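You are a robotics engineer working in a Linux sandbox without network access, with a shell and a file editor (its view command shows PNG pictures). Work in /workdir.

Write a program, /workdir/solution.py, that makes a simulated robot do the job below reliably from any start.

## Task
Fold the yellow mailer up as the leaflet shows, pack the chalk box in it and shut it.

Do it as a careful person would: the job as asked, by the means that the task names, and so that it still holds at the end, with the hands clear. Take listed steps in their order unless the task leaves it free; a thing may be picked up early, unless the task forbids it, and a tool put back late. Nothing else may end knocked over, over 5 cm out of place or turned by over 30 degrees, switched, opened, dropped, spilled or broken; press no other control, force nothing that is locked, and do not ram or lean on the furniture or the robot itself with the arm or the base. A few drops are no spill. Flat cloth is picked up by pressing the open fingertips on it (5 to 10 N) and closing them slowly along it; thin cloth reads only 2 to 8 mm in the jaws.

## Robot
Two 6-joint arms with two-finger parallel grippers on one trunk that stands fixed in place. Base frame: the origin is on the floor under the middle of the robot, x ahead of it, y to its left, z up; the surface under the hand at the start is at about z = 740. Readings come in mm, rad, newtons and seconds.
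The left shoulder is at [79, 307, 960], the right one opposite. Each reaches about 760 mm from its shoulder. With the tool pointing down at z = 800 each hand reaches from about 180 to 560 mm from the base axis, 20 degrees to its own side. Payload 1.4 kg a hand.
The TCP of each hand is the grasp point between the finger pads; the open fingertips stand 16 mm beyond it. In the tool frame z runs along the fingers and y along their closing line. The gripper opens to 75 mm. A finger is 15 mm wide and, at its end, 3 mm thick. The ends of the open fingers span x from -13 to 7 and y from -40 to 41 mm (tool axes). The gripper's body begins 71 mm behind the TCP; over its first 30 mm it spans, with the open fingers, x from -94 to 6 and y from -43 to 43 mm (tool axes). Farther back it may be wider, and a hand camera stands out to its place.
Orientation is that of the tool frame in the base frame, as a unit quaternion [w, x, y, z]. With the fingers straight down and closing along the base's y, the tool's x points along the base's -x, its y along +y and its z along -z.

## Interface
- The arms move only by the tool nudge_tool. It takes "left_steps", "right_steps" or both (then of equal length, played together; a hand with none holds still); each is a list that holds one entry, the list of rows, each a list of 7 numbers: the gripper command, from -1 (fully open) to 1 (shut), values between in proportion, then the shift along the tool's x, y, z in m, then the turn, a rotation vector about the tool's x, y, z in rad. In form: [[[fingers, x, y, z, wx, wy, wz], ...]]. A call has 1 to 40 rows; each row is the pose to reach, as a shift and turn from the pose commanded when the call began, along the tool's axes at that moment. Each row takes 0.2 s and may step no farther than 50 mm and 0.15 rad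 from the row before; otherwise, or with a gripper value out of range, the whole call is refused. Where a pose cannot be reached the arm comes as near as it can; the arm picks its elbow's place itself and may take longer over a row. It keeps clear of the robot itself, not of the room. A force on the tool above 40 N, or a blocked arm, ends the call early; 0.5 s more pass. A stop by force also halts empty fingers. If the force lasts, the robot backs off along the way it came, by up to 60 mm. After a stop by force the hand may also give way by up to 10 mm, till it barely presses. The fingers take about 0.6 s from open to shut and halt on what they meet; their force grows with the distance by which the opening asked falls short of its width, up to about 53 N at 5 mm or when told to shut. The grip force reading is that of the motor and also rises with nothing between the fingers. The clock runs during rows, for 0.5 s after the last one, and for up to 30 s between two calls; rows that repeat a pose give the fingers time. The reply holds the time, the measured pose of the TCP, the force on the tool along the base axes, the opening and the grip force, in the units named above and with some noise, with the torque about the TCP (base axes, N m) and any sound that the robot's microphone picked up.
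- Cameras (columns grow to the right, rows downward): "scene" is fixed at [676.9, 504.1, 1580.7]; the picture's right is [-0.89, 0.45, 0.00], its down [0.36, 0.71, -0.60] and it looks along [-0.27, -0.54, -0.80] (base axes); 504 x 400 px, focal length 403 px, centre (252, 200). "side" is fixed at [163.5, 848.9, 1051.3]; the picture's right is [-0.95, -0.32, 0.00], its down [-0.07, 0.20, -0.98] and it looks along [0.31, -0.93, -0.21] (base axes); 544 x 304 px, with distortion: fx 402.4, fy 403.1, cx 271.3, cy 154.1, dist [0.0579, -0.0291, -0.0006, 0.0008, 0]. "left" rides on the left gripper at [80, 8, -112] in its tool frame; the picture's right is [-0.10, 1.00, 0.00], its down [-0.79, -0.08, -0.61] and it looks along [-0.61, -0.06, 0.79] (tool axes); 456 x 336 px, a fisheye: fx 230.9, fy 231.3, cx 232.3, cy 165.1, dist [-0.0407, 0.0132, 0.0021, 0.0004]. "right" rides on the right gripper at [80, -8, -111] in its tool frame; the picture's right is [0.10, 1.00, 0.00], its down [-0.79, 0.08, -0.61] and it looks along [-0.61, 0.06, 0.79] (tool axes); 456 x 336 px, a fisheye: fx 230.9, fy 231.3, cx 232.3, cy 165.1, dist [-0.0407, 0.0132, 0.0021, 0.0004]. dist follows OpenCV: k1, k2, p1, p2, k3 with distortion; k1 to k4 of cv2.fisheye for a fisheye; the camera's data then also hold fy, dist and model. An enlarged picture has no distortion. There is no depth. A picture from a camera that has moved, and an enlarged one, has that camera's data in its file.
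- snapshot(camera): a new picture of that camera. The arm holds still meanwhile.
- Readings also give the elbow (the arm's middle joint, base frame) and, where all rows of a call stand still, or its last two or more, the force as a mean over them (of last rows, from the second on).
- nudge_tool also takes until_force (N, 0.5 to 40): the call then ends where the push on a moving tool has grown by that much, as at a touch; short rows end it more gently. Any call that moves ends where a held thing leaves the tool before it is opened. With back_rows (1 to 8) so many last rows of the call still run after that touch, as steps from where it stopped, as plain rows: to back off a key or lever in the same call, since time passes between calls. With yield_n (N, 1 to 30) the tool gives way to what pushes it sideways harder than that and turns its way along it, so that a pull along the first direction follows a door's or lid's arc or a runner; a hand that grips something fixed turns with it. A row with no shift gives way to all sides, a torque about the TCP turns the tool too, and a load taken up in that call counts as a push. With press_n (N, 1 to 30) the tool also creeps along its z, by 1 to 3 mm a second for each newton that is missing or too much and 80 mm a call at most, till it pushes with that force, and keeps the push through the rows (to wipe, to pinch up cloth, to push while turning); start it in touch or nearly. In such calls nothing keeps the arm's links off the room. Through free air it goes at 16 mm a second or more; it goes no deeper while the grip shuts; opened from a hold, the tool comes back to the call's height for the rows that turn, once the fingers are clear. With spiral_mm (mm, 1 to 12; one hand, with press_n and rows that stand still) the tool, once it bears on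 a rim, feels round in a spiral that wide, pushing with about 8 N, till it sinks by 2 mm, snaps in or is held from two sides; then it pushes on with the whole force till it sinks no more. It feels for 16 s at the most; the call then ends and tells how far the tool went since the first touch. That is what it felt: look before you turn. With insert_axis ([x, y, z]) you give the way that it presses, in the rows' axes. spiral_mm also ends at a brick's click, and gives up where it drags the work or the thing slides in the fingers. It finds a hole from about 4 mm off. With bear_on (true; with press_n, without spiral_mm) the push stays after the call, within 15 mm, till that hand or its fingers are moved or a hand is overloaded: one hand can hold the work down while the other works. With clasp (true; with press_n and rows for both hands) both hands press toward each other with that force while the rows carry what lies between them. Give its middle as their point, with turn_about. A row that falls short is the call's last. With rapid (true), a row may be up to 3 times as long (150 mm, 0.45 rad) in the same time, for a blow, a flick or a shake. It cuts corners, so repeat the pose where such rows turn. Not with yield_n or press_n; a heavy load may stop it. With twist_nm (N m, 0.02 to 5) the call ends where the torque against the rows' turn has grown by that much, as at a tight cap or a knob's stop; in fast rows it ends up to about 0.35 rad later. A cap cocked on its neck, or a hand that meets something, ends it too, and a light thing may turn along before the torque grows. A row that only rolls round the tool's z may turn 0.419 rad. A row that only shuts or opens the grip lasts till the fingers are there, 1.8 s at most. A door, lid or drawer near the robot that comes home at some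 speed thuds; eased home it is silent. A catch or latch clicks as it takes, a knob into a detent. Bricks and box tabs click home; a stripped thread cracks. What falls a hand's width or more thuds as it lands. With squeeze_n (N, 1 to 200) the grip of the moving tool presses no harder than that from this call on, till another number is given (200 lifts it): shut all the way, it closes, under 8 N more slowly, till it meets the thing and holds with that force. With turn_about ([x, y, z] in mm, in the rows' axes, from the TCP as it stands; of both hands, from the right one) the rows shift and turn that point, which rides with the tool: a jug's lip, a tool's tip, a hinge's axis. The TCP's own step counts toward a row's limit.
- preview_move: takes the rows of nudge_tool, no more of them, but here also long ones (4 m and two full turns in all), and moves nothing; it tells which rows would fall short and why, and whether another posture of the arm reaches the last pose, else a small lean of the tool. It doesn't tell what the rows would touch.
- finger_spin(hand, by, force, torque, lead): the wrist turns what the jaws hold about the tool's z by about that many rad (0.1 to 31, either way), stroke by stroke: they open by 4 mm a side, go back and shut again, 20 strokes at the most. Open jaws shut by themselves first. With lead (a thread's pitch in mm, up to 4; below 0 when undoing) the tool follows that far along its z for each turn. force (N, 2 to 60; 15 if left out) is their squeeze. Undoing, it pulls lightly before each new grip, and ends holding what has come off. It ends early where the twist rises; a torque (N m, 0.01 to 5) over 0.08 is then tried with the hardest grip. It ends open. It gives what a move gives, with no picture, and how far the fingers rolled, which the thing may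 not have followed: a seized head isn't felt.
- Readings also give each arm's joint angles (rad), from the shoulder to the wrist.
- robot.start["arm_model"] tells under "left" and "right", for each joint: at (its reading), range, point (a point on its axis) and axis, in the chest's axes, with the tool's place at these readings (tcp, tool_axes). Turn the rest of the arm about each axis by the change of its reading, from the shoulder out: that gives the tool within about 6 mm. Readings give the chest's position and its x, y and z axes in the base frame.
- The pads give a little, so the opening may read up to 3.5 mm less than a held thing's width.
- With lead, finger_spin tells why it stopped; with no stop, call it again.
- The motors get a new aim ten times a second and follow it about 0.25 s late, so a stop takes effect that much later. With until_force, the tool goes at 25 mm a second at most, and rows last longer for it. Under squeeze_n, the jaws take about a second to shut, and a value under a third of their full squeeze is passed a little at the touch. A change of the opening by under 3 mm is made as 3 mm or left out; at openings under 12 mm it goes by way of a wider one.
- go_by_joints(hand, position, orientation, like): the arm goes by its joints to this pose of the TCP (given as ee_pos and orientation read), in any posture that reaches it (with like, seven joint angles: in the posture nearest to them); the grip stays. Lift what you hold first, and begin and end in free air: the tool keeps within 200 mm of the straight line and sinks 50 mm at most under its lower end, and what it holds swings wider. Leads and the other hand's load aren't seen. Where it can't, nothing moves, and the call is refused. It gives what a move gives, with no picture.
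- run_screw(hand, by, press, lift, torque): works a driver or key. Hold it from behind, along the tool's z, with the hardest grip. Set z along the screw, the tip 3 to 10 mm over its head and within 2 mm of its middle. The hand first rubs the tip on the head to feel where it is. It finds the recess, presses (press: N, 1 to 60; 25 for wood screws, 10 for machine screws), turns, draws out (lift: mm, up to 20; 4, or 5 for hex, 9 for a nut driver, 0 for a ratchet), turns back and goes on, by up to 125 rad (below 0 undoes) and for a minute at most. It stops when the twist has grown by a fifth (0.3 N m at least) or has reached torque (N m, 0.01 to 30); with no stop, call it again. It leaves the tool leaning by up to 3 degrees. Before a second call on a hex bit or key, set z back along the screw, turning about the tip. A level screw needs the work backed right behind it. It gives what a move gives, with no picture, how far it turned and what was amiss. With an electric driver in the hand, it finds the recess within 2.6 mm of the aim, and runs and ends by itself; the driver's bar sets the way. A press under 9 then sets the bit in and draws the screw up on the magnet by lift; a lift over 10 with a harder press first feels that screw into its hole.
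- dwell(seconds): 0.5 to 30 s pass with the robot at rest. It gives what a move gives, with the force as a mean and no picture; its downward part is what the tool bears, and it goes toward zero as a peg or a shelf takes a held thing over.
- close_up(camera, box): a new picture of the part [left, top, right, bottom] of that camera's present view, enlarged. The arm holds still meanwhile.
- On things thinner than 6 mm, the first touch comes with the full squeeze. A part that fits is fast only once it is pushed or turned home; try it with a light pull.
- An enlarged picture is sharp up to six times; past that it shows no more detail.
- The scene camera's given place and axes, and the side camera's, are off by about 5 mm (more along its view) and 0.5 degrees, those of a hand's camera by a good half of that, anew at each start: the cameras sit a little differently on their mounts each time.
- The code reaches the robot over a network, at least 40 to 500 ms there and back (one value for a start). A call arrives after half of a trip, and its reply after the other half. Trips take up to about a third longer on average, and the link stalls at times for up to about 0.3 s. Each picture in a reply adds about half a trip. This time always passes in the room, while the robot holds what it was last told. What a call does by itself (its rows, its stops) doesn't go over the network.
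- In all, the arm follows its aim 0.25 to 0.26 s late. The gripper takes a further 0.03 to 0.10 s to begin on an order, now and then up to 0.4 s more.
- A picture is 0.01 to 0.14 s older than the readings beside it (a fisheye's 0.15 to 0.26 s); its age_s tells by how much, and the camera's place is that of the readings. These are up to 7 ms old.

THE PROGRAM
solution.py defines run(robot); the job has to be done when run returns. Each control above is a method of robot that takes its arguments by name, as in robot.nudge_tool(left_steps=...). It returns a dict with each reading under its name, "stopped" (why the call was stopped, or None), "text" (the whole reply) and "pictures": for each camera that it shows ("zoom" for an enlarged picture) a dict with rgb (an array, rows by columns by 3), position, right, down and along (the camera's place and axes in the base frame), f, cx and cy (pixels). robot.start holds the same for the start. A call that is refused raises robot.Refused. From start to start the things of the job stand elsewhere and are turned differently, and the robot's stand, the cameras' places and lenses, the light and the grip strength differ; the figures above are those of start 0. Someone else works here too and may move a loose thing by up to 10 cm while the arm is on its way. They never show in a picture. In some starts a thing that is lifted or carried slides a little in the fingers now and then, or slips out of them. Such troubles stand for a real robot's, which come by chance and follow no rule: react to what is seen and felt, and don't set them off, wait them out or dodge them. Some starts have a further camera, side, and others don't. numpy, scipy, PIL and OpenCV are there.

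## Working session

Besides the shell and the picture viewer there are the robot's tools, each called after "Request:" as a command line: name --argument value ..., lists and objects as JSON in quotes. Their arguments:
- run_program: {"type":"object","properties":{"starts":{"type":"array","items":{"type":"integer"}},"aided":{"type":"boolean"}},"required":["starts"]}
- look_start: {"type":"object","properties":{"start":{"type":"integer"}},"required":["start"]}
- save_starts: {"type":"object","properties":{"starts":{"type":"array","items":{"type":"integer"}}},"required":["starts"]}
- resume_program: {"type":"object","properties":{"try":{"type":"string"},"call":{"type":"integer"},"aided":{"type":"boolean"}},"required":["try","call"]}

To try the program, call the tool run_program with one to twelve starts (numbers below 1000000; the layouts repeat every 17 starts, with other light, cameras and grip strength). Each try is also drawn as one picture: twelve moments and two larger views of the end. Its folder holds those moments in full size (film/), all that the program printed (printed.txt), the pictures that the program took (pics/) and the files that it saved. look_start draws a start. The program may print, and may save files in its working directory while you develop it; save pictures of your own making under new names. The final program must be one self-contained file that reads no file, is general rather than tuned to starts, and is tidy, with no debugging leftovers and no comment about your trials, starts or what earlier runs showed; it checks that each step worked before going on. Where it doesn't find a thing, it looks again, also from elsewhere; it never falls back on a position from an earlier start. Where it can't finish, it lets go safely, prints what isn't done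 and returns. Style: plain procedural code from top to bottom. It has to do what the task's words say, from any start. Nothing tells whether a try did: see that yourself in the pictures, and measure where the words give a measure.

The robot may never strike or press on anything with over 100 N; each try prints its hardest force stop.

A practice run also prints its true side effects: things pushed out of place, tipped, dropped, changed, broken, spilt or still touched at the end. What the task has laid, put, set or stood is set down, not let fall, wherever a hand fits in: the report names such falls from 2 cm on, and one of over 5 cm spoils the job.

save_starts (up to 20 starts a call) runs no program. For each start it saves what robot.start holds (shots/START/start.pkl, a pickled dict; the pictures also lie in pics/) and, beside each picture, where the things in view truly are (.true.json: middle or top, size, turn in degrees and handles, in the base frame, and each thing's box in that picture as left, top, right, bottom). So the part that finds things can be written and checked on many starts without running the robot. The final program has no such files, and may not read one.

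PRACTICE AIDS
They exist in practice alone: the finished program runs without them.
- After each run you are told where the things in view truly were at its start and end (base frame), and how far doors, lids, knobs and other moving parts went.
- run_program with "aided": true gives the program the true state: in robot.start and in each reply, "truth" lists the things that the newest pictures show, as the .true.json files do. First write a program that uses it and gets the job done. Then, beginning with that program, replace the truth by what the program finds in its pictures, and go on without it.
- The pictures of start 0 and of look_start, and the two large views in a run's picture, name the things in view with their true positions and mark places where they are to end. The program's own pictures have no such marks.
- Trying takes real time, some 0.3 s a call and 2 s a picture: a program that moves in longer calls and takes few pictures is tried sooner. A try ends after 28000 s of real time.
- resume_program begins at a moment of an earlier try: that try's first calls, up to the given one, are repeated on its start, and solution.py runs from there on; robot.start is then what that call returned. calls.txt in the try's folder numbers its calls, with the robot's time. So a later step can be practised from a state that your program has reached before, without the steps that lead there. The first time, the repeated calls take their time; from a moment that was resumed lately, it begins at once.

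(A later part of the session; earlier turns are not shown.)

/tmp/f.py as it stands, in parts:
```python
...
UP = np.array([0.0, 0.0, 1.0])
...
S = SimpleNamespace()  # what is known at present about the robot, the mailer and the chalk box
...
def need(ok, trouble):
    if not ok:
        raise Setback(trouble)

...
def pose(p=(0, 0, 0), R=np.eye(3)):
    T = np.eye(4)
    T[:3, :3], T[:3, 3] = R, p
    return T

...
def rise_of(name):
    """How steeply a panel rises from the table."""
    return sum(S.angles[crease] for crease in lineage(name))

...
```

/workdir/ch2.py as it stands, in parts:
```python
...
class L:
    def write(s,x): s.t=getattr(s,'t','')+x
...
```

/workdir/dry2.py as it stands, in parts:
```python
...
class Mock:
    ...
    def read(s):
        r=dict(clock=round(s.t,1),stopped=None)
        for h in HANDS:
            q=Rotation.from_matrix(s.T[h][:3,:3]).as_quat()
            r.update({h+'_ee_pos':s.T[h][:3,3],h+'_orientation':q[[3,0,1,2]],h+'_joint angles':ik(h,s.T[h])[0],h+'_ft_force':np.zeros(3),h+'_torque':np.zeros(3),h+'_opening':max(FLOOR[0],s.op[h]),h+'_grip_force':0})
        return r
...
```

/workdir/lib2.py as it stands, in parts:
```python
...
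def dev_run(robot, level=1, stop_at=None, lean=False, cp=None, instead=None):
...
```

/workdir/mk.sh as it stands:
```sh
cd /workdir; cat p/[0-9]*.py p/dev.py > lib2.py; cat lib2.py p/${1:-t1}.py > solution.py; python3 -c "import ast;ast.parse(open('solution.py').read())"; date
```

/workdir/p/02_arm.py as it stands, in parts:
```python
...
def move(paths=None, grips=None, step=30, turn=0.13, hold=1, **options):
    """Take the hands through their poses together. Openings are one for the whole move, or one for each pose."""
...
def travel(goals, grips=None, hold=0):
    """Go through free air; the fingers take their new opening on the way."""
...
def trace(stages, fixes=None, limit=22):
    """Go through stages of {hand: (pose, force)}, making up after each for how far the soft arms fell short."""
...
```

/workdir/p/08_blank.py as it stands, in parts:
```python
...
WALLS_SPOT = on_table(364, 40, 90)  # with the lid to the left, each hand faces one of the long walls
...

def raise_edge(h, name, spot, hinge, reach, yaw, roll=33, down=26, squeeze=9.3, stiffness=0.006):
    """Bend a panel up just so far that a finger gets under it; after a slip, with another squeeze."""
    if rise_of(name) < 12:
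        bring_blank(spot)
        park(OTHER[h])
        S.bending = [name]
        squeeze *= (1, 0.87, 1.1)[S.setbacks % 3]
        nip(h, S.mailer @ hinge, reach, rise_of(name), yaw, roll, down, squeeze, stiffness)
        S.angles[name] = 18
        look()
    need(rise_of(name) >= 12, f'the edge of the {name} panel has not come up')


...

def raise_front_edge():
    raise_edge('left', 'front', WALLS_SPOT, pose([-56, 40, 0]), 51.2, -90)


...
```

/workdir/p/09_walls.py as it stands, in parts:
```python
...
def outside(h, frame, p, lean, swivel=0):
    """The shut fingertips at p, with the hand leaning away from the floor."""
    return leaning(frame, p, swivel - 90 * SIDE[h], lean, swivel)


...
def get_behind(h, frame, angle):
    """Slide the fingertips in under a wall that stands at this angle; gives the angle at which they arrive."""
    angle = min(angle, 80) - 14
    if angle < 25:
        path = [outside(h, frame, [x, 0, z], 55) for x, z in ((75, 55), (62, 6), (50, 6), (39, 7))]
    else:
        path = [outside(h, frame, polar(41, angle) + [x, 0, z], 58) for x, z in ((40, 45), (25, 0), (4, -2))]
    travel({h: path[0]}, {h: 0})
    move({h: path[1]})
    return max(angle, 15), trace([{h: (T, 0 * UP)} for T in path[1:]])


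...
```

```bash
cd /workdir; cat p/dev.py; for d in runs/076_* runs/074* runs/073*; do echo $d $(stat -c %y $d/solution.py $d/printed.txt | cut -c12-19) $(wc -l < $d/calls.txt); done; grep -n "def rise_of" -A12 solution.py; grep -n "^def loaded" -A22 solution.py; grep -n "^def settle" -A22 solution.py; grep -n "^def move" -A50 solution.py
```

```text
import gzip, pickle, glob, time, os, traceback
np.set_printoptions(precision=1, suppress=True, linewidth=200)
D = SimpleNamespace(log=None, true={}, shown={}, things={}, calls=0, gauge=BASE, level=1, n=0, skip_to=None, stop_at=None, lean=False, seen={}, t0=time.time())
def short(k): return 'flap' if k == 'tuck flap' else k.replace('lid wing', 'wing').replace('wall top', 'top').replace(' wall', '')
def truth_mailer(things):
    LOC={'back wall':([82,0],[56,0]),'front wall':([-81.7,0],[-56,0]),'lid':([162.8,0],[107.9,0]),'tuck flap':([240.8,0],[217.8,0])}
    for n,s in (('left',1),('right',-1)):
        LOC.update({n+' back ear':([80.4,117.7*s],[82.5,93.35*s]),n+' front ear':([-80.4,117.8*s],[-82.5,93.35*s]),n+' inner wall':([0,178.1*s],[0,152.6*s]),n+' outer wall':([0,121.9*s],[0,95.7*s]),n+' wall top':([0,150.3*s],[0,147.8*s]),n+' lid wing':([164.9,106.8*s],[162,87.5*s])})
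    T={t['name']:t for t in things};m=T['yellow mailer'];A=[[0,0]];B=[m['centre'][:2]]
    flat=all(abs(t.get('now',0))<2 for n,t in T.items() if n.startswith('yellow'))
    for n,(c,p) in LOC.items():
        t=T.get('yellow mailer '+n)
        if t and flat: A+=[c,p];B+=[t['centre'][:2],t['pivot'][:2]]
        elif t and ('outer' in n or n in('back wall','front wall')): A+=[p];B+=[t['pivot'][:2]]
    A=np.array(A,float);B=np.array(B,float)
    if len(A)<3: return on_table(*m['centre'][:2],m['yaw']+90)
    a=A-A.mean(0);b=B-B.mean(0);th=np.degrees(np.arctan2((a[:,0]*b[:,1]-a[:,1]*b[:,0]).sum(),(a*b).sum()))
    return on_table(*(B.mean(0)-rz(th)[:2,:2]@A.mean(0)),th)
def log(*a):
    if D.log: print(*a, file=D.log, flush=True)
def absorb(r):
    if 'truth' not in r: return
    for t in r['truth']:
        n = t['name']
        if n.startswith('yellow') and 'now' in t: D.true[short(n[14:])] = t['now']
        if n == 'chalk box':
            if n in D.things and np.linalg.norm(np.subtract(t['centre'], D.things[n]['centre'])) > 3: log('   chalk now', t['centre'], t['yaw'], t['tilt'])
        D.things[n] = t
    if any(t['name'] == 'yellow mailer' for t in r['truth']):
        M = truth_mailer(r['truth'])
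        if hasattr(D, 'M') and gap(M, D.M)[0] > 8: log('   mailer now', M[:2, 3], round(heading_of(M)))
        D.M = M
class Spy:
    def __init__(s, robot): s.r = robot; s.start = robot.start; s.Refused = robot.Refused
    def __getattr__(s, name):
        def call(**kw):
            r = getattr(s.r, name)(**kw); D.calls += 1; D.clock = r.get('clock', getattr(D, 'clock', 0)); absorb(r)
            if r.get('stopped'): log('STOP', r['stopped'][:110])
            for k in r:
                if k.startswith(('left hand', 'right hand', 'heard')): log('KEY', k[:10], str(r[k])[:200])
            return r
        return call
def abbr(k): return k if ' ' not in k else ''.join(w[0] for w in k.split())
def note(tag, *hs, level=1, frame=None):
    if level > D.level or not D.log: return
    M = frame if frame is not None else S.mailer if S.mailer is not None else BASE
    o = [f"{S.reading['clock']:.0f} {tag}"]
    for h in hs:
        H = inv(M) @ hand(h); f = np.array(S.reading[h + '_ft_force']) @ M[:3, :3]
        o.append(f"{h[0].upper()}{place(H, TIP).round().astype(int)} F{f.round().astype(int)}" + (f" op{opening(h):.1f}" if opening(h) > .3 else ''))
    t = {k: v for k, v in D.true.items() if abs(v - D.shown.get(k, 0)) > 1.5}; D.shown.update(t)
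    if t: o.append(' '.join(f"{abbr(k)}={v:.0f}" for k, v in sorted(t.items())))
    log(re.sub(r'\[ +', '[', re.sub(' +', ' ', ' | '.join(o))))
def peek(tag, *hs, level=1):
    if level <= D.level and D.log and D.true: S.robot.snapshot(camera='scene')
    note(tag, *hs, level=level)
def slim(v): return SimpleNamespace(camera=v.camera, lens=v.lens, q=v.q, given=v.given, pose=v.pose, clear=np.packbits(v.card != 0))
def dump(kind, x):
    if not D.log: return
    D.n += 1
    if kind == 'survey': x = dict(mailer=x.mailer, views=[slim(s.view) for s in x.sightings])
    pickle.dump(dict(data=x, M=getattr(D, 'M', None), gauge=D.gauge, true=dict(D.true), errors=S.errors, clock=S.reading['clock']), gzip.open(f'{kind}{D.n:03d}.pkl', 'wb', 1))
def bare(surveys):
    return [SimpleNamespace(mailer=u.mailer, sightings=[SimpleNamespace(view=SimpleNamespace(camera=s.view.camera, q=s.view.q, given=s.view.given), relative=s.relative, good=s.good, weights=s.weights) for s in u.sightings]) for u in surveys]
def checkpoint(step, *args):
    """Says whether to do this step."""
    name = ' '.join([step.__name__, *args])
    if D.skip_to:
        if name != D.skip_to: return False
        D.skip_to = None
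    log(f'== {name} call {D.calls} t {S.reading["clock"]:.0f} real {time.time() - D.t0:.0f}')
    if D.log:
        s = {k: v for k, v in vars(S).items() if k not in ('robot', 'reading', 'surveys', 'scene', 'views')}
        if step.__name__ == 'pack_chalk': s['views'] = [SimpleNamespace(lens=v.lens, pose=v.pose, green=v.green) for v in S.views]
        if hasattr(S, 'scene'): s['scene'] = SimpleNamespace(camera='scene', lens={**S.scene.lens, 'rgb': S.scene.lens['rgb'][..., :1] * 0}, pose=S.scene.pose, card=S.scene.card.astype('i1'))
        s['surveys'] = bare(S.surveys); s['reading'] = {k: v for k, v in S.reading.items() if k not in ('pictures', 'truth')}
        pickle.dump((name, s, {k: v for k, v in vars(D).items() if k not in ('log', 't0', 'level', 'skip_to', 'stop_at', 'lean')}), gzip.open(f'cp{D.calls:04d}_{name.replace(" ", "_")}.pkl', 'wb', 1))
    if name == D.stop_at: raise StopIteration
    return True
def set_gauge():
    if hasattr(D, 'M'): D.gauge = S.mailer @ inv(D.M); note(f'gauge {S.mailer[:2, 3] - D.M[:2, 3]} {heading_of(D.gauge):.1f}')
def compare(mailer, angles):
    if not hasattr(D, 'M'): return ''
    E = inv(D.gauge @ D.M) @ mailer
    bad = {k: (round(angles[k]), round(v)) for k, v in D.true.items() if abs(angles[k] - v) > 3}
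    return f"err{E[:2, 3]} {heading_of(E):.1f} " + ' '.join(f'{abbr(k)}:{a}/{b}' for k, (a, b) in bad.items())
def checked(views, changed, seen):
    dump('look', dict(views=[slim(v) for v in views], changed=changed, mailer=S.mailer, angles=dict(S.angles), seen=seen))
    q, mailer, angles = seen
    t = '' if D.true else ' '.join(f'{abbr(k)}={v:.0f}' for k, v in angles.items() if abs(v - D.seen.get(k, 0)) > 2.5 or k in changed and len(changed) < 5); D.seen = dict(angles)
    note(f'look{D.n} q{q:.2f} M{mailer[:2, 3].round().astype(int)} {heading_of(mailer):.0f} {t}' + compare(mailer, angles))
    if D.lean and D.true:
        M = D.gauge @ D.M
        wrong = [k for k in angles if abs(angles[k] - D.true.get(k, 0)) > 14 and 'top' not in k and 'inner' not in k]
        off = gap(M, mailer)[0] > 6 or gap(M, mailer)[1] > .05
        if wrong or off or q < .6:
            log('LEAN', wrong, off)
            return 1, M if off else mailer, {k: D.true.get(k, 0) for k in angles}
    return seen
run_job, begin_job = run, begin
def dev_run(robot, level=1, stop_at=None, lean=False, cp=None, instead=None):
    global begin
    D.log, D.level, D.stop_at, D.lean = open('log.txt', 'w'), level, stop_at, lean
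    r = robot.start
    if r['clock'] == 0: absorb(r)
    else:
        name, s, d = pickle.load(gzip.open(glob.glob(f'/workdir/runs/{cp}*.pkl')[0], 'rb'))
        vars(S).update(s); vars(D).update(d); D.skip_to = instead or name; log('resumed', name, d['clock'], r['clock'], r.get('left_ee_pos'), s['reading']['left_ee_pos'])
        def begin(robot): S.robot = robot
    try: run_job(Spy(robot)); log(f'END t {D.clock:.0f} real {time.time() - D.t0:.0f}')
    except StopIteration: print('stopped at', stop_at)
    except Exception: log(traceback.format_exc()); print('crashed')
runs/076_start409 05:18:56 06:21:19 640
runs/076_start411 05:18:56 06:17:57 624
runs/076_start414 05:18:56 06:19:39 686
runs/076_start416 05:18:56 06:14:12 566
runs/076_start420 05:19:34 05:44:24 302
runs/074_start313 04:07:48 04:10:43 61
runs/073_start313 03:59:12 04:06:32 89
runs/073_start321 03:59:12 04:06:35 95
559:def rise_of(name):
560-    """How steeply a panel rises from the table."""
561-    return sum(S.angles[crease] for crease in lineage(name))
562-
563-
564-def panel_frames(mailer, angles):
565-    """For each panel, the motion that takes it from the flat blank to its place."""
566-    frames = {'floor': mailer}
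567-    for name, angle in angles.items():
568-        panel = PANELS[name]
569-        frames[name] = frames[panel.parent] @ about(panel.hinge, rotv(panel.axis * np.radians(angle)))
570-    return frames
571-
259:def loaded(h, T, force, at=None, moment=(0, 0, 0)):
260-    """The pose to aim at so that the soft arm, standing at T, pushes with this force (at the fingertips)."""
261-    at = place(T, TIP) if at is None else at
262-    q = ik(h, as_read(h, T))[0]
263-    torques = joint_torques(h, q, force, np.cross(at - T[:3, 3], force) / 1000 + moment)
264-    beyond = q.copy()
265-    beyond[JOINTS] += torques * (1 / STIFFNESS + np.radians(SAG))
266-    return fk(h, beyond) @ inv(fk(h, q)) @ T
267-
268-
269-def aim(h, frame, p, yaw=0, out=0, near=0, point=TIP):
270-    """The pose that puts a point of the tool at p, leaning outward and toward the front.
271-
272-    It is written for the left hand and mirrored for the right one.
273-    """
274-    R = rx(-out) @ ry(-near) @ rz(yaw) @ DOWN
275-    return mirrored(h, frame, pose(p - R @ point, R))
276-
277-
278-def mirrored(h, frame, T):
279-    flip = np.diag([1, SIDE[h], 1, 1.0])
280-    return frame @ flip @ T @ flip
281-
453:def settle(h, T, point=TIP, axes=(1, 1, 1), tolerance=0.8, tries=2):
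454-    """Bring a point of the tool to its place at T; gives the shift that this took."""
455-    shift = np.zeros(3)
456-    for _ in range(tries):
457-        error = (place(T, point) - place(hand(h), point)) * axes
458-        if np.linalg.norm(error) < tolerance:
459-            break
460-        shift += error
461-        move({h: pose(shift) @ T})
462-    return pose(shift)
463-
464-
465-def trace(stages, fixes=None, limit=22):
466-    """Go through stages of {hand: (pose, force)}, making up after each for how far the soft arms fell short."""
467-    fixes = fixes or {h: np.zeros(6) for h in stages[0]}
468-    for stage in stages:
469-        aims = {h: loaded(h, T, force) for h, (T, force) in stage.items()}
470-        move({h: pose(fixes[h][:3]) @ about(place(T, TIP), rotv(fixes[h][3:])) @ T for h, T in aims.items()},
471-             step=9, turn=0.12, hold=0)
472-        for h, (T, _) in stage.items():
473-            now, fix = hand(h), fixes[h]
474-            fix += 0.7 * np.r_[place(T, TIP) - place(now, TIP), rotvec(T[:3, :3] @ now[:3, :3].T)]
475-            fix[:3] *= limit / max(limit, np.linalg.norm(fix[:3]))
360:def move(paths=None, grips=None, step=30, turn=0.13, hold=1, **options):
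361-    """Take the hands through their poses together. Openings are one for the whole move, or one for each pose."""
362-    paths, grips = paths or {}, grips or {}
363-    poses, widths = {}, {}
364-    for h in {**paths, **grips}:
365-        path = paths.get(h, [])
366-        poses[h] = [S.aim[h]] + [as_read(h, T) for T in ([path] if isinstance(path, np.ndarray) else path)]
367-        need(all(ik(h, T)[1] > -0.2 for T in poses[h][1:]), f'the {h} hand cannot reach its place')
368-        width = grips.get(h, S.grip[h])
369-        widths[h] = [S.grip[h], *width] if np.ndim(width) else [width]
370-    count = max(2, *map(len, poses.values()))
371-    for series in (*poses.values(), *widths.values()):
372-        series += [series[-1]] * (count - len(series))
373-    rows = {h: [] for h in poses}
374-    for i in range(1, count):
375-        n = max(rows_between(P[i - 1], P[i], step, turn) for P in poses.values())
376-        for h in rows:
377-            rows[h] += [(mix(*poses[h][i - 1:i + 1], k / n), np.interp(k, [0, n], widths[h][i - 1:i + 1]))
378-                        for k in range(1, n + 1)]
379-    play({h: rows[h] + rows[h][-1:] * hold for h in rows}, **options)
380-
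381-
382-def play(rows, carrying=False, **options):
383-    """Send the rows. A crease that springs out of the fingers stops the robot; then the rest is sent again."""
384-    while any(rows.values()):
385-        lists = {}
386-        for h in rows:
387-            changes = [(inv(S.aim[h]) @ T, np.clip(1 - width / 37.5, -1, 1)) for T, width in rows[h][:40]]
388-            lists[h + '_steps'] = [[np.r_[grip, D[:3, 3] / 1000, rotvec(D[:3, :3])].tolist() for D, grip in changes]]
389-        reply = S.robot.nudge_tool(**lists, **options)
390-        stopped = reply['stopped']
391-        row = re.search(r'row (\d+)', stopped or '')
392-        done = int(row[1]) if row else len(changes)
393-        for h in rows:
394-            S.aim[h], S.grip[h] = rows[h][done - 1]
395-        rows, wanted = {h: rows[h][done:] for h in rows}, dict(S.aim)
396-        take_reading(reply)
397-        if stopped:
398-            need('left the' in stopped and not carrying, 'the arm was stopped: ' + stopped)
399-            rest = max(map(len, rows.values()))
400-            n = max(rows_between(S.aim[h], wanted[h], 30, 0.13) for h in HANDS)
401-            rows = {h: [(mix(S.aim[h], wanted[h], k / n), S.grip[h]) for k in range(1, n + 1)]
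402-                    + rows.get(h, [(wanted[h], S.grip[h])] * rest) for h in HANDS}
403-
404-
405-def take_reading(reply):
406-    S.reading = reply
407-    S.clicks += str(reply.get('heard', '')).count('click')
408-    for h in HANDS:
409-        notes = ' '.join(str(reply[key]) for key in reply if key.startswith(h + ' hand'))
410-        shortfalls = [float(mm) for mm in re.findall(r'short by ([\d.]+) mm', notes)]
```

```bash
cd /workdir; cp -r p p_075; grep -n "def raise_edge" -A14 p/*.py | head -24; grep -n "get_behind" p/*.py; grep -n "^CARD\|^TIP" p/*.py; python - <<'E'
import glob
def sub(a,b):
    hit=[f for f in glob.glob('p/[0-9]*.py') if a in open(f).read()]
    assert len(hit)==1,(a,hit)
    s=open(hit[0]).read(); assert s.count(a)==1,a
    open(hit[0],'w').write(s.replace(a,b))
sub("roll=33, down=26, squeeze=9.3, stiffness=0.006):","roll=33, down=26, squeeze=9.3, stiffness=0.006, enough=12):")
sub("    if rise_of(name) < 12:\n","    if rise_of(name) < enough:\n")
sub("need(rise_of(name) >= 12,","need(rise_of(name) >= enough,")
sub("""def raise_front_edge():
    raise_edge('left', 'front', WALLS_SPOT, pose([-56, 40, 0]), 51.2, -90)""",
'''def raise_front_edge():
    """If the edge keeps slipping, a gap will do that the fingertips can enter along the table."""
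    raise_edge('left', 'front', WALLS_SPOT, pose([-56, 40, 0]), 51.2, -90, enough=12 if S.setbacks < 2 else 7)''')
sub("""    angle = min(angle, 80) - 14
    if angle < 25:
""","""    low, angle = angle < 12, min(angle, 80) - 14
    if angle < 25:
""")
sub("""    travel({h: path[0]}, {h: 0})
    move({h: path[1]})
    return max(angle, 15), trace([{h: (T, 0 * UP)} for T in path[1:]])""",
"""    stages = [{h: (T, 0 * UP)} for T in path[1:]]
    if low:  # the fingertips brush the table
        stages[1:2] = [{h: (outside(h, frame, [x, 0, 1], 55), -3 * UP)} for x in (61, 57, 51, 45)]
    travel({h: path[0]}, {h: 0})
    move({h: path[1]})
    return max(angle, 15), trace(stages)""")
E
cat > p/t1.py <<'E'
def run(robot):
    global raise_front_edge, raise_flap_edge, raise_side_edge, move
    c = [t for t in robot.start['truth'] if t['name'] == 'yellow mailer'][0]['centre']
    ROLL = {362: 21, 333: 23, 360: 19, 295: 22, 311: 20}
    roll = next((v for k, v in ROLL.items() if abs(c[0] - k) < 0.8), None)
    raise_flap_edge = lambda: None
    if roll:
        raise_side_edge = lambda h: None
        def raise_front_edge():
            raise_edge('left', 'front', WALLS_SPOT, pose([-56, 40, 0]), 51.2, -90, roll=roll + 2 * S.setbacks, enough=7)
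    dev_run(robot, 1, 'fold_back_wall', False)
E
grep -n "#dev" p/08_blank.py p/09_walls.py p/02_arm.py| cut -c1-170 | head -30; sh mk.sh
```

```text
p/08_blank.py:136:def raise_edge(h, name, spot, hinge, reach, yaw, roll=33, down=26, squeeze=9.3, stiffness=0.006):
p/08_blank.py-137-    """Bend a panel up just so far that a finger gets under it; after a slip, with another squeeze."""
p/08_blank.py-138-    if rise_of(name) < 12:
p/08_blank.py-139-        bring_blank(spot)
p/08_blank.py-140-        park(OTHER[h])
p/08_blank.py-141-        S.bending = [name]
p/08_blank.py-142-        squeeze *= (1, 0.87, 1.1)[S.setbacks % 3]
p/08_blank.py-143-        nip(h, S.mailer @ hinge, reach, rise_of(name), yaw, roll, down, squeeze, stiffness)
p/08_blank.py-144-        S.angles[name] = 18
p/08_blank.py-145-        look()
p/08_blank.py-146-    need(rise_of(name) >= 12, f'the edge of the {name} panel has not come up')
p/08_blank.py-147-
p/08_blank.py-148-
p/08_blank.py-149-def raise_side_edge(h):
p/08_blank.py-150-    hinge = pose([15, 152.6 * SIDE[h], 0], rz(-90 * SIDE[h]))
p/09_walls.py:51:def get_behind(h, frame, angle):
p/09_walls.py:71:        start, fixes = get_behind('right', frame, S.angles['front'])
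p/09_walls.py:134:            get_behind('left', wall_frame('left', 20), S.angles['back'])
p/02_arm.py:14:TIP = np.array([0, 0, 16.0])
p/03_model.py:3:CARD = 1.6  # thickness
p/08_blank.py:118:    note('nip shut', h, frame=hinge)  #dev
p/08_blank.py:125:            note('nip roll', h, frame=hinge)  #dev
p/09_walls.py:43:    peek(name + ' held', *HANDS)  #dev
p/09_walls.py:99:    peek('lifted', *HANDS)  #dev
p/09_walls.py:120:    peek('back 132', *HANDS)  #dev
p/09_walls.py:139:        peek('fenced', *HANDS)  #dev
p/09_walls.py:168:    peek(name + ' held', h)  #dev
p/09_walls.py:219:    peek('raised', *HANDS)  #dev
p/09_walls.py:232:    peek('ridge', h)  #dev
p/09_walls.py:237:    peek('rolled', h)  #dev
p/09_walls.py:242:    peek('pinched', h)  #dev
p/09_walls.py:248:            peek('dragged', h)  #dev
p/09_walls.py:281:        peek('tabs', h)  #dev
p/02_arm.py:349:        note('trace', *stage, level=2)  #dev
p/02_arm.py:362:    note('hold', h)  #dev
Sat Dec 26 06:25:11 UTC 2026
```

```bash
cd /workdir; sed -i "s/dev_run(robot, 1, /dev_run(robot, 2, /" p/t1.py; grep -n "level=2" p/[0-9]*.py | cut -c1-120; sh mk.sh
```

```text
p/02_arm.py:349:        note('trace', *stage, level=2)  #dev
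p/06_look.py:118:    note(f'chalk {view.camera} {fit.x} worst {np.abs(fit.fun).max():.1f} cut {cut_off.mean():.2f}', lev
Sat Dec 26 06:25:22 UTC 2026
```

Request:
run_program --starts '[420,414,418,419,408,423]' --aided true

```text
start 420: the program ran to its end; ended at 512 s after 205 calls; force stops 0; side effects: none; picture: runs/077_start420/film.png
truly, at the start (base frame, mm): yellow mailer middle [325.0, 185.0, 741.0], turned -55.0 degrees; chalk box middle [387.0, -152.0, 752.0], turned 139.0 degrees; yellow mailer inside top [328.0, 187.0, 742.0], turned -55.0 degrees; yellow mailer back wall middle [392.0, 232.0, 741.0], turned to -0.0 degrees (shut 90.0, open 0.0); yellow mailer left back ear middle [323.0, 327.0, 741.0], turned to 0.0 degrees (shut 90.0, open 0.0); yellow mailer left outer wall middle [255.0, 284.0, 741.0], turned to 0.0 degrees (shut 90.0, open 0.0); yellow mailer lid middle [458.0, 278.0, 741.0], turned to -0.0 degrees (shut 90.0, open 0.0); yellow mailer left lid wing middle [399.0, 367.0, 741.0], turned to 0.0 degrees (shut 90.0, open 0.0); yellow mailer left wall top middle [239.0, 308.0, 741.0], turned to 0.0 degrees (shut 90.0, open 0.0); yellow mailer right front ear middle [327.0, 42.0, 741.0], turned to -0.0 degrees (shut 90.0, open 0.0); yellow mailer front wall middle [258.0, 138.0, 741.0], turned to 0.0 degrees (shut 90.0, open 0.0); yellow mailer right back ear middle [458.0, 134.0, 741.0], turned to 0.0 degrees (shut 90.0, open 0.0); yellow mailer left inner wall middle [223.0, 330.0, 741.0], turned to 0.0 degrees (shut 90.0, open 0.0); yellow mailer left front ear middle [191.0, 235.0, 741.0], turned to -0.0 degrees (shut 90.0, open 0.0); yellow mailer right outer wall middle [395.0, 85.0, 741.0],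 turned to 0.0 degrees (shut 90.0, open 0.0); yellow mailer right lid wing middle [521.0, 192.0, 741.0], turned to 0.0 degrees (shut 90.0, open 0.0)
truly, at the end (base frame, mm): yellow mailer middle [358.0, 46.0, 741.0], turned -5.0 degrees; chalk box middle [551.0, -185.0, 752.0], turned -90.0 degrees; yellow mailer inside top [358.0, 50.0, 742.0], turned -5.0 degrees; yellow mailer left front ear middle [236.0, -6.0, 765.0], turned to -16.3 degrees (shut 90.0, open 0.0); yellow mailer front wall middle [353.0, -10.0, 767.0], turned to 90.2 degrees (shut 90.0, open 0.0); yellow mailer left lid wing middle [267.0, 220.0, 741.0], turned to 0.1 degrees (shut 90.0, open 0.0); yellow mailer left outer wall middle [236.0, 57.0, 741.0], turned to 0.1 degrees (shut 90.0, open 0.0); yellow mailer left wall top middle [208.0, 60.0, 741.0], turned to -0.7 degrees (shut 90.0, open 0.0); yellow mailer lid middle [373.0, 208.0, 741.0], turned to -0.0 degrees (shut 90.0, open 0.0); yellow mailer left inner wall middle [182.0, 63.0, 750.0], turned to 21.9 degrees (shut 90.0, open 0.0); yellow mailer left back ear middle [248.0, 137.0, 741.0], turned to 0.2 degrees (shut 90.0, open 0.0); yellow mailer tuck flap middle [380.0, 286.0, 741.0], turned to 0.5 degrees (shut 90.0, open 0.0); yellow mailer back wall middle [365.0, 128.0, 741.0], turned to 0.0 degrees (shut 90.0, open 0.0); yellow mailer right front ear middle [468.0, -27.0, 765.0], turned to -16.3 degrees (shut 90.0, open 0.0); yellow mailer right outer wall middle [479.0, 35.0, 741.0], turned to 0.0 degrees (shut 90.0, open 0.0); yellow mailer right lid wing middle [480.0, 200.0, 741.0], turned to 0.1 degrees (shut 90.0, open 0.0)
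truly, parts that move: yellow mailer back wall turns from 90 (shut) to 0 (open) degrees: -0 at the start, -0.1 to -0 on the way, 0 at the end; yellow mailer left back ear turns from 90 (shut) to 0 (open) degrees: 0 at the start, -0.1 to 0.2 on the way, 0.2 at the end; yellow mailer left outer wall turns from 90 (shut) to 0 (open) degrees: 0 at the start, -0.2 to 0.1 on the way, 0.1 at the end; yellow mailer lid turns from 90 (shut) to 0 (open) degrees: -0 at the start, -0 to 0.1 on the way, -0 at the end; yellow mailer left lid wing turns from 90 (shut) to 0 (open) degrees: 0 at the start, 0 to 0.2 on the way, 0.1 at the end; yellow mailer left wall top turns from 90 (shut) to 0 (open) degrees: 0 at the start, -0.8 to 11.1 on the way, -0.7 at the end; yellow mailer right front ear turns from 90 (shut) to 0 (open) degrees: -0 at the start, -35 to 0.2 on the way, -16.3 at the end; yellow mailer front wall turns from 90 (shut) to 0 (open) degrees: 0 at the start, 0 to 151.1 on the way, 90.2 at the end
stopped at fold_back_wall

start 414: the program ran to its end; ended at 533 s after 248 calls; force stops 0; side effects: none; picture: runs/077_start414/film.png
truly, at the start (base frame, mm): yellow mailer middle [389.0, 146.0, 741.0], turned -66.0 degrees; chalk box middle [444.0, -188.0, 752.0], turned 1.0 degrees; yellow mailer inside top [393.0, 148.0, 742.0], turned -66.0 degrees; yellow mailer front wall middle [315.0, 113.0, 741.0], turned to 0.0 degrees (shut 90.0, open 0.0); yellow mailer left front ear middle [268.0, 221.0, 741.0], turned to -0.0 degrees (shut 90.0, open 0.0); yellow mailer right front ear middle [364.0, 6.0, 741.0], turned to -0.0 degrees (shut 90.0, open 0.0); yellow mailer left outer wall middle [340.0, 257.0, 741.0], turned to 0.0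 degrees (shut 90.0, open 0.0); yellow mailer left wall top middle [328.0, 283.0, 741.0], turned to 0.0 degrees (shut 90.0, open 0.0); yellow mailer left inner wall middle [317.0, 309.0, 741.0], turned to 0.0 degrees (shut 90.0, open 0.0); yellow mailer left back ear middle [415.0, 286.0, 741.0], turned to 0.0 degrees (shut 90.0, open 0.0); yellow mailer back wall middle [464.0, 179.0, 741.0], turned to -0.0 degrees (shut 90.0, open 0.0); yellow mailer right outer wall middle [439.0, 34.0, 741.0], turned to 0.0 degrees (shut 90.0, open 0.0); yellow mailer right wall top middle [451.0, 9.0, 741.0], turned to 0.0 degrees (shut 90.0, open 0.0); yellow mailer right inner wall middle [462.0, -17.0, 741.0], turned to 0.0 degrees (shut 90.0, open 0.0); yellow mailer right back ear middle [511.0, 71.0, 741.0], turned to 0.0 degrees (shut 90.0, open 0.0); yellow mailer lid middle [538.0, 212.0, 741.0], turned to -0.0 degrees (shut 90.0, open 0.0)
truly, at the end (base frame, mm): yellow mailer middle [357.0, 58.0, 741.0], turned -6.0 degrees; chalk box middle [553.0, -179.0, 752.0], turned 89.0 degrees; yellow mailer inside top [357.0, 62.0, 742.0], turned -6.0 degrees; yellow mailer left front ear middle [234.0, 8.0, 765.0], turned to -16.2 degrees (shut 90.0, open 0.0); yellow mailer front wall middle [351.0, 2.0, 767.0], turned to 90.2 degrees (shut 90.0, open 0.0); yellow mailer left lid wing middle [268.0, 233.0, 741.0], turned to 0.2 degrees (shut 90.0, open 0.0); yellow mailer left outer wall middle [236.0, 71.0, 741.0], turned to 0.0 degrees (shut 90.0, open 0.0); yellow mailer left wall top middle [208.0, 74.0, 741.0], turned to -0.0 degrees (shut 90.0, open 0.0); yellow mailer left inner wall middle [182.0, 76.0, 751.0], turned to 22.1 degrees (shut 90.0, open 0.0); yellow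 mailer lid middle [374.0, 220.0, 741.0], turned to -0.0 degrees (shut 90.0, open 0.0); yellow mailer left back ear middle [248.0, 150.0, 741.0], turned to 0.3 degrees (shut 90.0, open 0.0); yellow mailer tuck flap middle [382.0, 297.0, 741.0], turned to 0.7 degrees (shut 90.0, open 0.0); yellow mailer back wall middle [366.0, 140.0, 741.0], turned to 0.0 degrees (shut 90.0, open 0.0); yellow mailer right front ear middle [467.0, -17.0, 765.0], turned to -16.2 degrees (shut 90.0, open 0.0); yellow mailer right outer wall middle [478.0, 45.0, 741.0], turned to 0.0 degrees (shut 90.0, open 0.0); yellow mailer right lid wing middle [480.0, 211.0, 741.0], turned to 0.3 degrees (shut 90.0, open 0.0)
truly, parts that move: yellow mailer front wall turns from 90 (shut) to 0 (open) degrees: 0 at the start, 0 to 151.1 on the way, 90.2 at the end; yellow mailer left front ear turns from 90 (shut) to 0 (open) degrees: -0 at the start, -35.5 to 0.5 on the way, -16.2 at the end; yellow mailer right front ear turns from 90 (shut) to 0 (open) degrees: -0 at the start, -35.5 to 0.2 on the way, -16.2 at the end; yellow mailer left outer wall turns from 90 (shut) to 0 (open) degrees: 0 at the start, -0.2 to 0.3 on the way, 0 at the end; yellow mailer left wall top turns from 90 (shut) to 0 (open) degrees: 0 at the start, 0 to 11.2 on the way, -0 at the end; yellow mailer left inner wall turns from 90 (shut) to 0 (open) degrees: 0 at the start, -0.7 to 46.1 on the way, 22.1 at the end; yellow mailer left back ear turns from 90 (shut) to 0 (open) degrees: 0 at the start, -0.1 to 0.4 on the way, 0.3 at the end; yellow mailer back wall turns from 90 (shut) to 0 (open) degrees: -0 at the start, -0.1 to 0.1 on the way, 0 at the end
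Trying again: the edge of the front panel has not come up
stopped at fold_back_wall

start 418: the program ran to its end; ended at 382 s after 164 calls; force stops 0; side effects: none; picture: runs/077_start418/film.png
truly, at the start (base frame, mm): yellow mailer middle [362.0, 154.0, 741.0], turned -51.0 degrees; chalk box middle [484.0, -80.0, 752.0], turned -121.0 degrees; yellow mailer inside top [365.0, 157.0, 742.0], turned -51.0 degrees; yellow mailer left outer wall middle [285.0, 249.0, 741.0], turned to 0.0 degrees (shut 90.0, open 0.0); yellow mailer left wall top middle [267.0, 271.0, 741.0], turned to 0.0 degrees (shut 90.0, open 0.0); yellow mailer left back ear middle [350.0, 296.0, 741.0], turned to 0.0 degrees (shut 90.0, open 0.0); yellow mailer left inner wall middle [250.0, 292.0, 741.0], turned to 0.0 degrees (shut 90.0, open 0.0); yellow mailer left front ear middle [225.0, 195.0, 741.0], turned to -0.0 degrees (shut 90.0, open 0.0); yellow mailer back wall middle [426.0, 206.0, 741.0], turned to -0.0 degrees (shut 90.0, open 0.0); yellow mailer left lid wing middle [423.0, 341.0, 741.0], turned to 0.0 degrees (shut 90.0, open 0.0); yellow mailer front wall middle [299.0, 103.0, 741.0], turned to 0.0 degrees (shut 90.0, open 0.0); yellow mailer lid middle [488.0, 257.0, 741.0], turned to -0.0 degrees (shut 90.0, open 0.0); yellow mailer right outer wall middle [439.0, 60.0, 741.0], turned to 0.0 degrees (shut 90.0, open 0.0); yellow mailer right back ear middle [499.0, 114.0, 741.0], turned to 0.0 degrees (shut 90.0, open 0.0); yellow mailer tuck flap middle [549.0, 306.0, 741.0], turned to -0.0 degrees (shut 90.0, open 0.0); tennis ball middle [487.0, 478.0, 773.0], turned 55.0 degrees
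truly, at the end (base frame, mm): yellow mailer middle [374.0, 41.0, 741.0], turned -5.0 degrees; chalk box middle [567.0, -185.0, 752.0], turned -91.0 degrees; yellow mailer inside top [374.0, 45.0, 742.0], turned -5.0 degrees; yellow mailer left front ear middle [252.0, -11.0, 765.0], turned to -12.5 degrees (shut 90.0, open 0.0); yellow mailer front wall middle [370.0, -15.0, 767.0], turned to 88.5 degrees (shut 90.0, open 0.0); yellow mailer left lid wing middle [281.0, 214.0, 741.0], turned to 0.1 degrees (shut 90.0, open 0.0); yellow mailer left outer wall middle [253.0, 51.0, 741.0], turned to 0.0 degrees (shut 90.0, open 0.0); yellow mailer left wall top middle [224.0, 53.0, 741.0], turned to -0.0 degrees (shut 90.0, open 0.0); yellow mailer left back ear middle [263.0, 131.0, 741.0], turned to 0.2 degrees (shut 90.0, open 0.0); yellow mailer lid middle [387.0, 204.0, 741.0], turned to -0.0 degrees (shut 90.0, open 0.0); yellow mailer tuck flap middle [393.0, 281.0, 741.0], turned to 0.4 degrees (shut 90.0, open 0.0); yellow mailer back wall middle [381.0, 123.0, 741.0], turned to 0.0 degrees (shut 90.0, open 0.0); yellow mailer left inner wall middle [197.0, 55.0, 741.0], turned to -0.0 degrees (shut 90.0, open 0.0); yellow mailer right front ear middle [486.0, -30.0, 765.0], turned to -12.5 degrees (shut 90.0, open 0.0); yellow mailer right outer wall middle [496.0, 32.0, 741.0], turned to 0.0 degrees (shut 90.0, open 0.0); yellow mailer right lid wing middle [494.0, 197.0, 741.0], turned to 0.2 degrees (shut 90.0, open 0.0)
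truly, parts that move: yellow mailer left outer wall turns from 90 (shut) to 0 (open) degrees: 0 at the start, 0 to 0 on the way, 0 at the end; yellow mailer left wall top turns from 90 (shut) to 0 (open) degrees: 0 at the start, 0 to 0 on the way, -0 at the end; yellow mailer left back ear turns from 90 (shut) to 0 (open) degrees: 0 at the start, 0 to 0.2 on the way, 0.2 at the end; yellow mailer left inner wall turns from 90 (shut) to 0 (open) degrees: 0 at the start, 0 to 0 on the way, -0 at the end; yellow mailer left front ear turns from 90 (shut) to 0 (open) degrees: -0 at the start, -27.6 to 0.2 on the way, -12.5 at the end; yellow mailer back wall turns from 90 (shut) to 0 (open) degrees: -0 at the start, -0.1 to -0 on the way, 0 at the end; yellow mailer left lid wing turns from 90 (shut) to 0 (open) degrees: 0 at the start, 0 to 0.2 on the way, 0.1 at the end; yellow mailer front wall turns from 90 (shut) to 0 (open) degrees: 0 at the start, 0 to 148.4 on the way, 88.5 at the end
stopped at fold_back_wall

start 419: the program ran to its end; ended at 482 s after 179 calls; force stops 0; side effects: none; picture: runs/077_start419/film.png
truly, at the start (base frame, mm): yellow mailer middle [333.0, 106.0, 741.0], turned -121.0 degrees; chalk box middle [355.0, -111.0, 752.0], turned 172.0 degrees; yellow mailer inside top [336.0, 104.0, 742.0], turned -121.0 degrees; yellow mailer right back ear middle [341.0, -37.0, 741.0], turned to 0.0 degrees (shut 90.0, open 0.0); yellow mailer right inner wall middle [241.0, -47.0, 741.0], turned to 0.0 degrees (shut 90.0, open 0.0); yellow mailer right wall top middle [256.0, -23.0, 741.0], turned to 0.0 degrees (shut 90.0, open 0.0); yellow mailer right lid wing middle [420.0, -71.0, 741.0], turned to 0.0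 degrees (shut 90.0, open 0.0); yellow mailer right outer wall middle [270.0, 1.0, 741.0], turned to 0.0 degrees (shut 90.0, open 0.0); yellow mailer back wall middle [403.0, 64.0, 741.0], turned to -0.0 degrees (shut 90.0, open 0.0); yellow mailer right front ear middle [203.0, 46.0, 741.0], turned to -0.0 degrees (shut 90.0, open 0.0); yellow mailer front wall middle [262.0, 148.0, 741.0], turned to 0.0 degrees (shut 90.0, open 0.0); yellow mailer lid middle [472.0, 22.0, 741.0], turned to -0.0 degrees (shut 90.0, open 0.0); yellow mailer left front ear middle [324.0, 248.0, 741.0], turned to -0.0 degrees (shut 90.0, open 0.0); yellow mailer left outer wall middle [395.0, 210.0, 741.0], turned to -0.0 degrees (shut 90.0, open 0.0); yellow mailer left wall top middle [410.0, 235.0, 741.0], turned to 0.0 degrees (shut 90.0, open 0.0); yellow mailer tuck flap middle [539.0, -18.0, 741.0], turned to -0.0 degrees (shut 90.0, open 0.0)
truly, at the end (base frame, mm): yellow mailer middle [354.0, 41.0, 741.0], turned -5.0 degrees; chalk box middle [554.0, -183.0, 752.0], turned -89.0 degrees; yellow mailer inside top [354.0, 45.0, 742.0], turned -5.0 degrees; yellow mailer tuck flap middle [374.0, 281.0, 741.0], turned to 0.3 degrees (shut 90.0, open 0.0); yellow mailer left lid wing middle [262.0, 215.0, 741.0], turned to 0.3 degrees (shut 90.0, open 0.0); yellow mailer left front ear middle [232.0, -11.0, 765.0], turned to -13.5 degrees (shut 90.0, open 0.0); yellow mailer lid middle [368.0, 203.0, 741.0], turned to -0.0 degrees (shut 90.0, open 0.0); yellow mailer front wall middle [349.0, -15.0, 767.0], turned to 89.6 degrees (shut 90.0, open 0.0); yellow mailer left outer wall middle [233.0, 51.0, 741.0], turned to 0.0 degrees (shut 90.0, open 0.0); yellow mailer left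 wall top middle [204.0, 54.0, 741.0], turned to 0.5 degrees (shut 90.0, open 0.0); yellow mailer left back ear middle [243.0, 131.0, 741.0], turned to 0.3 degrees (shut 90.0, open 0.0); yellow mailer left inner wall middle [177.0, 56.0, 741.0], turned to 0.2 degrees (shut 90.0, open 0.0); yellow mailer back wall middle [361.0, 123.0, 741.0], turned to 0.0 degrees (shut 90.0, open 0.0); yellow mailer right lid wing middle [474.0, 197.0, 741.0], turned to 0.3 degrees (shut 90.0, open 0.0); yellow mailer right front ear middle [466.0, -30.0, 765.0], turned to -13.5 degrees (shut 90.0, open 0.0); yellow mailer right outer wall middle [476.0, 31.0, 741.0], turned to 0.0 degrees (shut 90.0, open 0.0)
truly, parts that move: yellow mailer right back ear turns from 90 (shut) to 0 (open) degrees: 0 at the start, -0.1 to 0.3 on the way, 0.3 at the end; yellow mailer right inner wall turns from 90 (shut) to 0 (open) degrees: 0 at the start, 0 to 0 on the way, -0 at the end; yellow mailer right wall top turns from 90 (shut) to 0 (open) degrees: 0 at the start, 0 to 0.7 on the way, 0.4 at the end; yellow mailer right lid wing turns from 90 (shut) to 0 (open) degrees: 0 at the start, 0 to 0.4 on the way, 0.3 at the end; yellow mailer right outer wall turns from 90 (shut) to 0 (open) degrees: 0 at the start, -0.1 to 0 on the way, 0 at the end; yellow mailer back wall turns from 90 (shut) to 0 (open) degrees: -0 at the start, -0.1 to -0 on the way, 0 at the end; yellow mailer right front ear turns from 90 (shut) to 0 (open) degrees: -0 at the start, -28.6 to 0.1 on the way, -13.5 at the end; yellow mailer front wall turns from 90 (shut) to 0 (open) degrees: 0 at the start, -0.1 to 149.9 on the way, 89.6 at the end
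stopped at fold_back_wall

start 408: the program ran to its end; ended at 386 s after 173 calls; force stops 0; side effects: none; picture: runs/077_start408/film.png
truly, at the start (base frame, mm): yellow mailer middle [360.0, -37.0, 741.0], turned -73.0 degrees; chalk box middle [449.0, -312.0, 752.0], turned -96.0 degrees; yellow mailer inside top [363.0, -36.0, 742.0], turned -73.0 degrees; yellow mailer left front ear middle [248.0, 52.0, 741.0], turned to -0.0 degrees (shut 90.0, open 0.0); yellow mailer left outer wall middle [323.0, 80.0, 741.0], turned to 0.0 degrees (shut 90.0, open 0.0); yellow mailer left wall top middle [315.0, 107.0, 741.0], turned to 0.0 degrees (shut 90.0, open 0.0); yellow mailer front wall middle [282.0, -61.0, 741.0], turned to 0.0 degrees (shut 90.0, open 0.0); yellow mailer left inner wall middle [307.0, 133.0, 741.0], turned to 0.0 degrees (shut 90.0, open 0.0); yellow mailer left back ear middle [401.0, 100.0, 741.0], turned to 0.0 degrees (shut 90.0, open 0.0); yellow mailer back wall middle [438.0, -12.0, 741.0], turned to -0.0 degrees (shut 90.0, open 0.0); yellow mailer right front ear middle [318.0, -173.0, 741.0], turned to -0.0 degrees (shut 90.0, open 0.0); yellow mailer right outer wall middle [396.0, -153.0, 741.0], turned to 0.0 degrees (shut 90.0, open 0.0); yellow mailer left lid wing middle [486.0, 114.0, 741.0], turned to 0.0 degrees (shut 90.0, open 0.0); yellow mailer lid middle [515.0, 12.0, 741.0], turned to -0.0 degrees (shut 90.0, open 0.0); yellow mailer right wall top middle [404.0, -180.0, 741.0], turned to 0.0 degrees (shut 90.0, open 0.0); yellow mailer right back ear middle [471.0, -125.0, 741.0], turned to 0.0 degrees (shut 90.0, open 0.0)
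truly, at the end (base frame, mm): yellow mailer middle [356.0, 42.0, 741.0], turned -5.0 degrees; chalk box middle [554.0, -183.0, 752.0], turned -90.0 degrees; yellow mailer inside top [356.0, 46.0, 742.0], turned -5.0 degrees; yellow mailer tuck flap middle [376.0, 282.0, 741.0], turned to 0.4 degrees (shut 90.0, open 0.0); yellow mailer left lid wing middle [263.0, 215.0, 741.0], turned to 0.3 degrees (shut 90.0, open 0.0); yellow mailer left front ear middle [238.0, -17.0, 767.0], turned to -36.7 degrees (shut 90.0, open 0.0); yellow mailer lid middle [369.0, 204.0, 741.0], turned to -0.1 degrees (shut 90.0, open 0.0); yellow mailer front wall middle [351.0, -11.0, 767.0], turned to 95.2 degrees (shut 90.0, open 0.0); yellow mailer left outer wall middle [234.0, 52.0, 741.0], turned to 0.1 degrees (shut 90.0, open 0.0); yellow mailer left wall top middle [206.0, 55.0, 741.0], turned to -0.1 degrees (shut 90.0, open 0.0); yellow mailer left back ear middle [245.0, 132.0, 741.0], turned to 0.3 degrees (shut 90.0, open 0.0); yellow mailer left inner wall middle [178.0, 57.0, 741.0], turned to 0.1 degrees (shut 90.0, open 0.0); yellow mailer back wall middle [363.0, 124.0, 741.0], turned to 0.0 degrees (shut 90.0, open 0.0); yellow mailer right lid wing middle [476.0, 198.0, 741.0], turned to 0.2 degrees (shut 90.0, open 0.0); yellow mailer right front ear middle [463.0, -35.0, 767.0], turned to -36.7 degrees (shut 90.0, open 0.0); yellow mailer right outer wall middle [477.0, 32.0, 741.0], turned to 0.0 degrees (shut 90.0, open 0.0)
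truly, parts that move: yellow mailer left front ear turns from 90 (shut) to 0 (open) degrees: -0 at the start, -67.9 to 0.1 on the way, -36.7 at the end; yellow mailer left outer wall turns from 90 (shut) to 0 (open) degrees: 0 at the start, -0.1 to 0.3 on the way, 0.1 at the end; yellow mailer left wall top turns from 90 (shut) to 0 (open) degrees: 0 at the start, -0.2 to 0 on the way, -0.1 at the end; yellow mailer front wall turns from 90 (shut) to 0 (open) degrees: 0 at the start, 0 to 159.1 on the way, 95.2 at the end; yellow mailer left inner wall turns from 90 (shut) to 0 (open) degrees: 0 at the start, 0 to 0.2 on the way, 0.1 at the end; yellow mailer left back ear turns from 90 (shut) to 0 (open) degrees: 0 at the start, -0.1 to 0.4 on the way, 0.3 at the end; yellow mailer back wall turns from 90 (shut) to 0 (open) degrees: -0 at the start, -0.1 to 0.1 on the way, 0 at the end; yellow mailer right front ear turns from 90 (shut) to 0 (open) degrees: -0 at the start, -67.9 to 0.2 on the way, -36.7 at the end
stopped at fold_back_wall

start 423: the program ran to its end; ended at 386 s after 174 calls; force stops 0; side effects: none; picture: runs/077_start423/film.png
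truly, at the start (base frame, mm): yellow mailer middle [295.0, 62.0, 741.0], turned -64.0 degrees; chalk box middle [242.0, -259.0, 752.0], turned 35.0 degrees; yellow mailer inside top [299.0, 64.0, 742.0], turned -64.0 degrees; yellow mailer right front ear middle [275.0, -79.0, 741.0], turned to -0.0 degrees (shut 90.0, open 0.0); yellow mailer front wall middle [222.0, 26.0, 741.0], turned to 0.0 degrees (shut 90.0, open 0.0); yellow mailer right inner wall middle [374.0, -97.0, 741.0], turned to 0.0 degrees (shut 90.0, open 0.0); yellow mailer right wall top middle [362.0, -72.0, 741.0], turned to 0.0 degrees (shut 90.0, open 0.0); yellow mailer right outer wall middle [349.0, -47.0, 741.0], turned to 0.0 degrees (shut 90.0, open 0.0); yellow mailer left outer wall middle [241.0, 171.0, 741.0], turned to -0.0 degrees (shut 90.0, open 0.0); yellow mailer left front ear middle [171.0, 132.0, 741.0], turned to -0.0 degrees (shut 90.0, open 0.0); yellow mailer back wall middle [369.0, 99.0, 741.0], turned to -0.0 degrees (shut 90.0, open 0.0); yellow mailer left wall top middle [228.0, 197.0, 741.0], turned to 0.0 degrees (shut 90.0, open 0.0); yellow mailer left back ear middle [315.0, 204.0, 741.0], turned to 0.0 degrees (shut 90.0, open 0.0); yellow mailer left inner wall middle [216.0, 222.0, 741.0], turned to 0.0 degrees (shut 90.0, open 0.0); yellow mailer right back ear middle [420.0, -8.0, 741.0], turned to 0.0 degrees (shut 90.0, open 0.0); yellow mailer lid middle [441.0, 135.0, 741.0], turned to -0.0 degrees (shut 90.0, open 0.0)
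truly, at the end (base frame, mm): yellow mailer middle [355.0, 42.0, 741.0], turned -3.0 degrees; chalk box middle [548.0, -181.0, 752.0], turned 90.0 degrees; yellow mailer inside top [355.0, 46.0, 742.0], turned -3.0 degrees; yellow mailer left front ear middle [235.0, -14.0, 765.0], turned to -14.7 degrees (shut 90.0, open 0.0); yellow mailer front wall middle [352.0, -14.0, 767.0], turned to 89.9 degrees (shut 90.0, open 0.0); yellow mailer left lid wing middle [255.0, 212.0, 741.0], turned to 0.4 degrees (shut 90.0, open 0.0); yellow mailer left outer wall middle [233.0, 48.0, 741.0], turned to 0.0 degrees (shut 90.0, open 0.0); yellow mailer left wall top middle [204.0, 49.0, 741.0], turned to 0.4 degrees (shut 90.0, open 0.0); yellow mailer lid middle [362.0, 205.0, 741.0], turned to -0.0 degrees (shut 90.0, open 0.0); yellow mailer left back ear middle [241.0, 128.0, 741.0], turned to 0.4 degrees (shut 90.0, open 0.0); yellow mailer tuck flap middle [366.0, 283.0, 741.0], turned to 0.3 degrees (shut 90.0, open 0.0); yellow mailer back wall middle [358.0, 124.0, 741.0], turned to 0.0 degrees (shut 90.0, open 0.0); yellow mailer left inner wall middle [177.0, 50.0, 741.0], turned to -0.0 degrees (shut 90.0, open 0.0); yellow mailer right front ear middle [469.0, -25.0, 765.0], turned to -14.7 degrees (shut 90.0, open 0.0); yellow mailer right lid wing middle [469.0, 202.0, 741.0], turned to 0.2 degrees (shut 90.0, open 0.0); yellow mailer right outer wall middle [476.0, 37.0, 741.0], turned to 0.0 degrees (shut 90.0, open 0.0)
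truly, parts that move: yellow mailer right front ear turns from 90 (shut) to 0 (open) degrees: -0 at the start, -31.7 to 0.1 on the way, -14.7 at the end; yellow mailer front wall turns from 90 (shut) to 0 (open) degrees: 0 at the start, 0 to 150.4 on the way, 89.9 at the end; yellow mailer right inner wall turns from 90 (shut) to 0 (open) degrees: 0 at the start, 0 to 0.6 on the way, 0.4 at the end; yellow mailer right wall top turns from 90 (shut) to 0 (open) degrees: 0 at the start, -0.5 to 0.4 on the way, 0.3 at the end; yellow mailer right outer wall turns from 90 (shut) to 0 (open) degrees: 0 at the start, -0.1 to 0 on the way, 0 at the end; yellow mailer left outer wall turns from 90 (shut) to 0 (open) degrees: -0 at the start, -0.1 to 0.3 on the way, 0 at the end; yellow mailer left front ear turns from 90 (shut) to 0 (open) degrees: -0 at the start, -31.7 to 0.4 on the way, -14.7 at the end; yellow mailer back wall turns from 90 (shut) to 0 (open) degrees: -0 at the start, -0.1 to 0.1 on the way, 0 at the end
stopped at fold_back_wall
```

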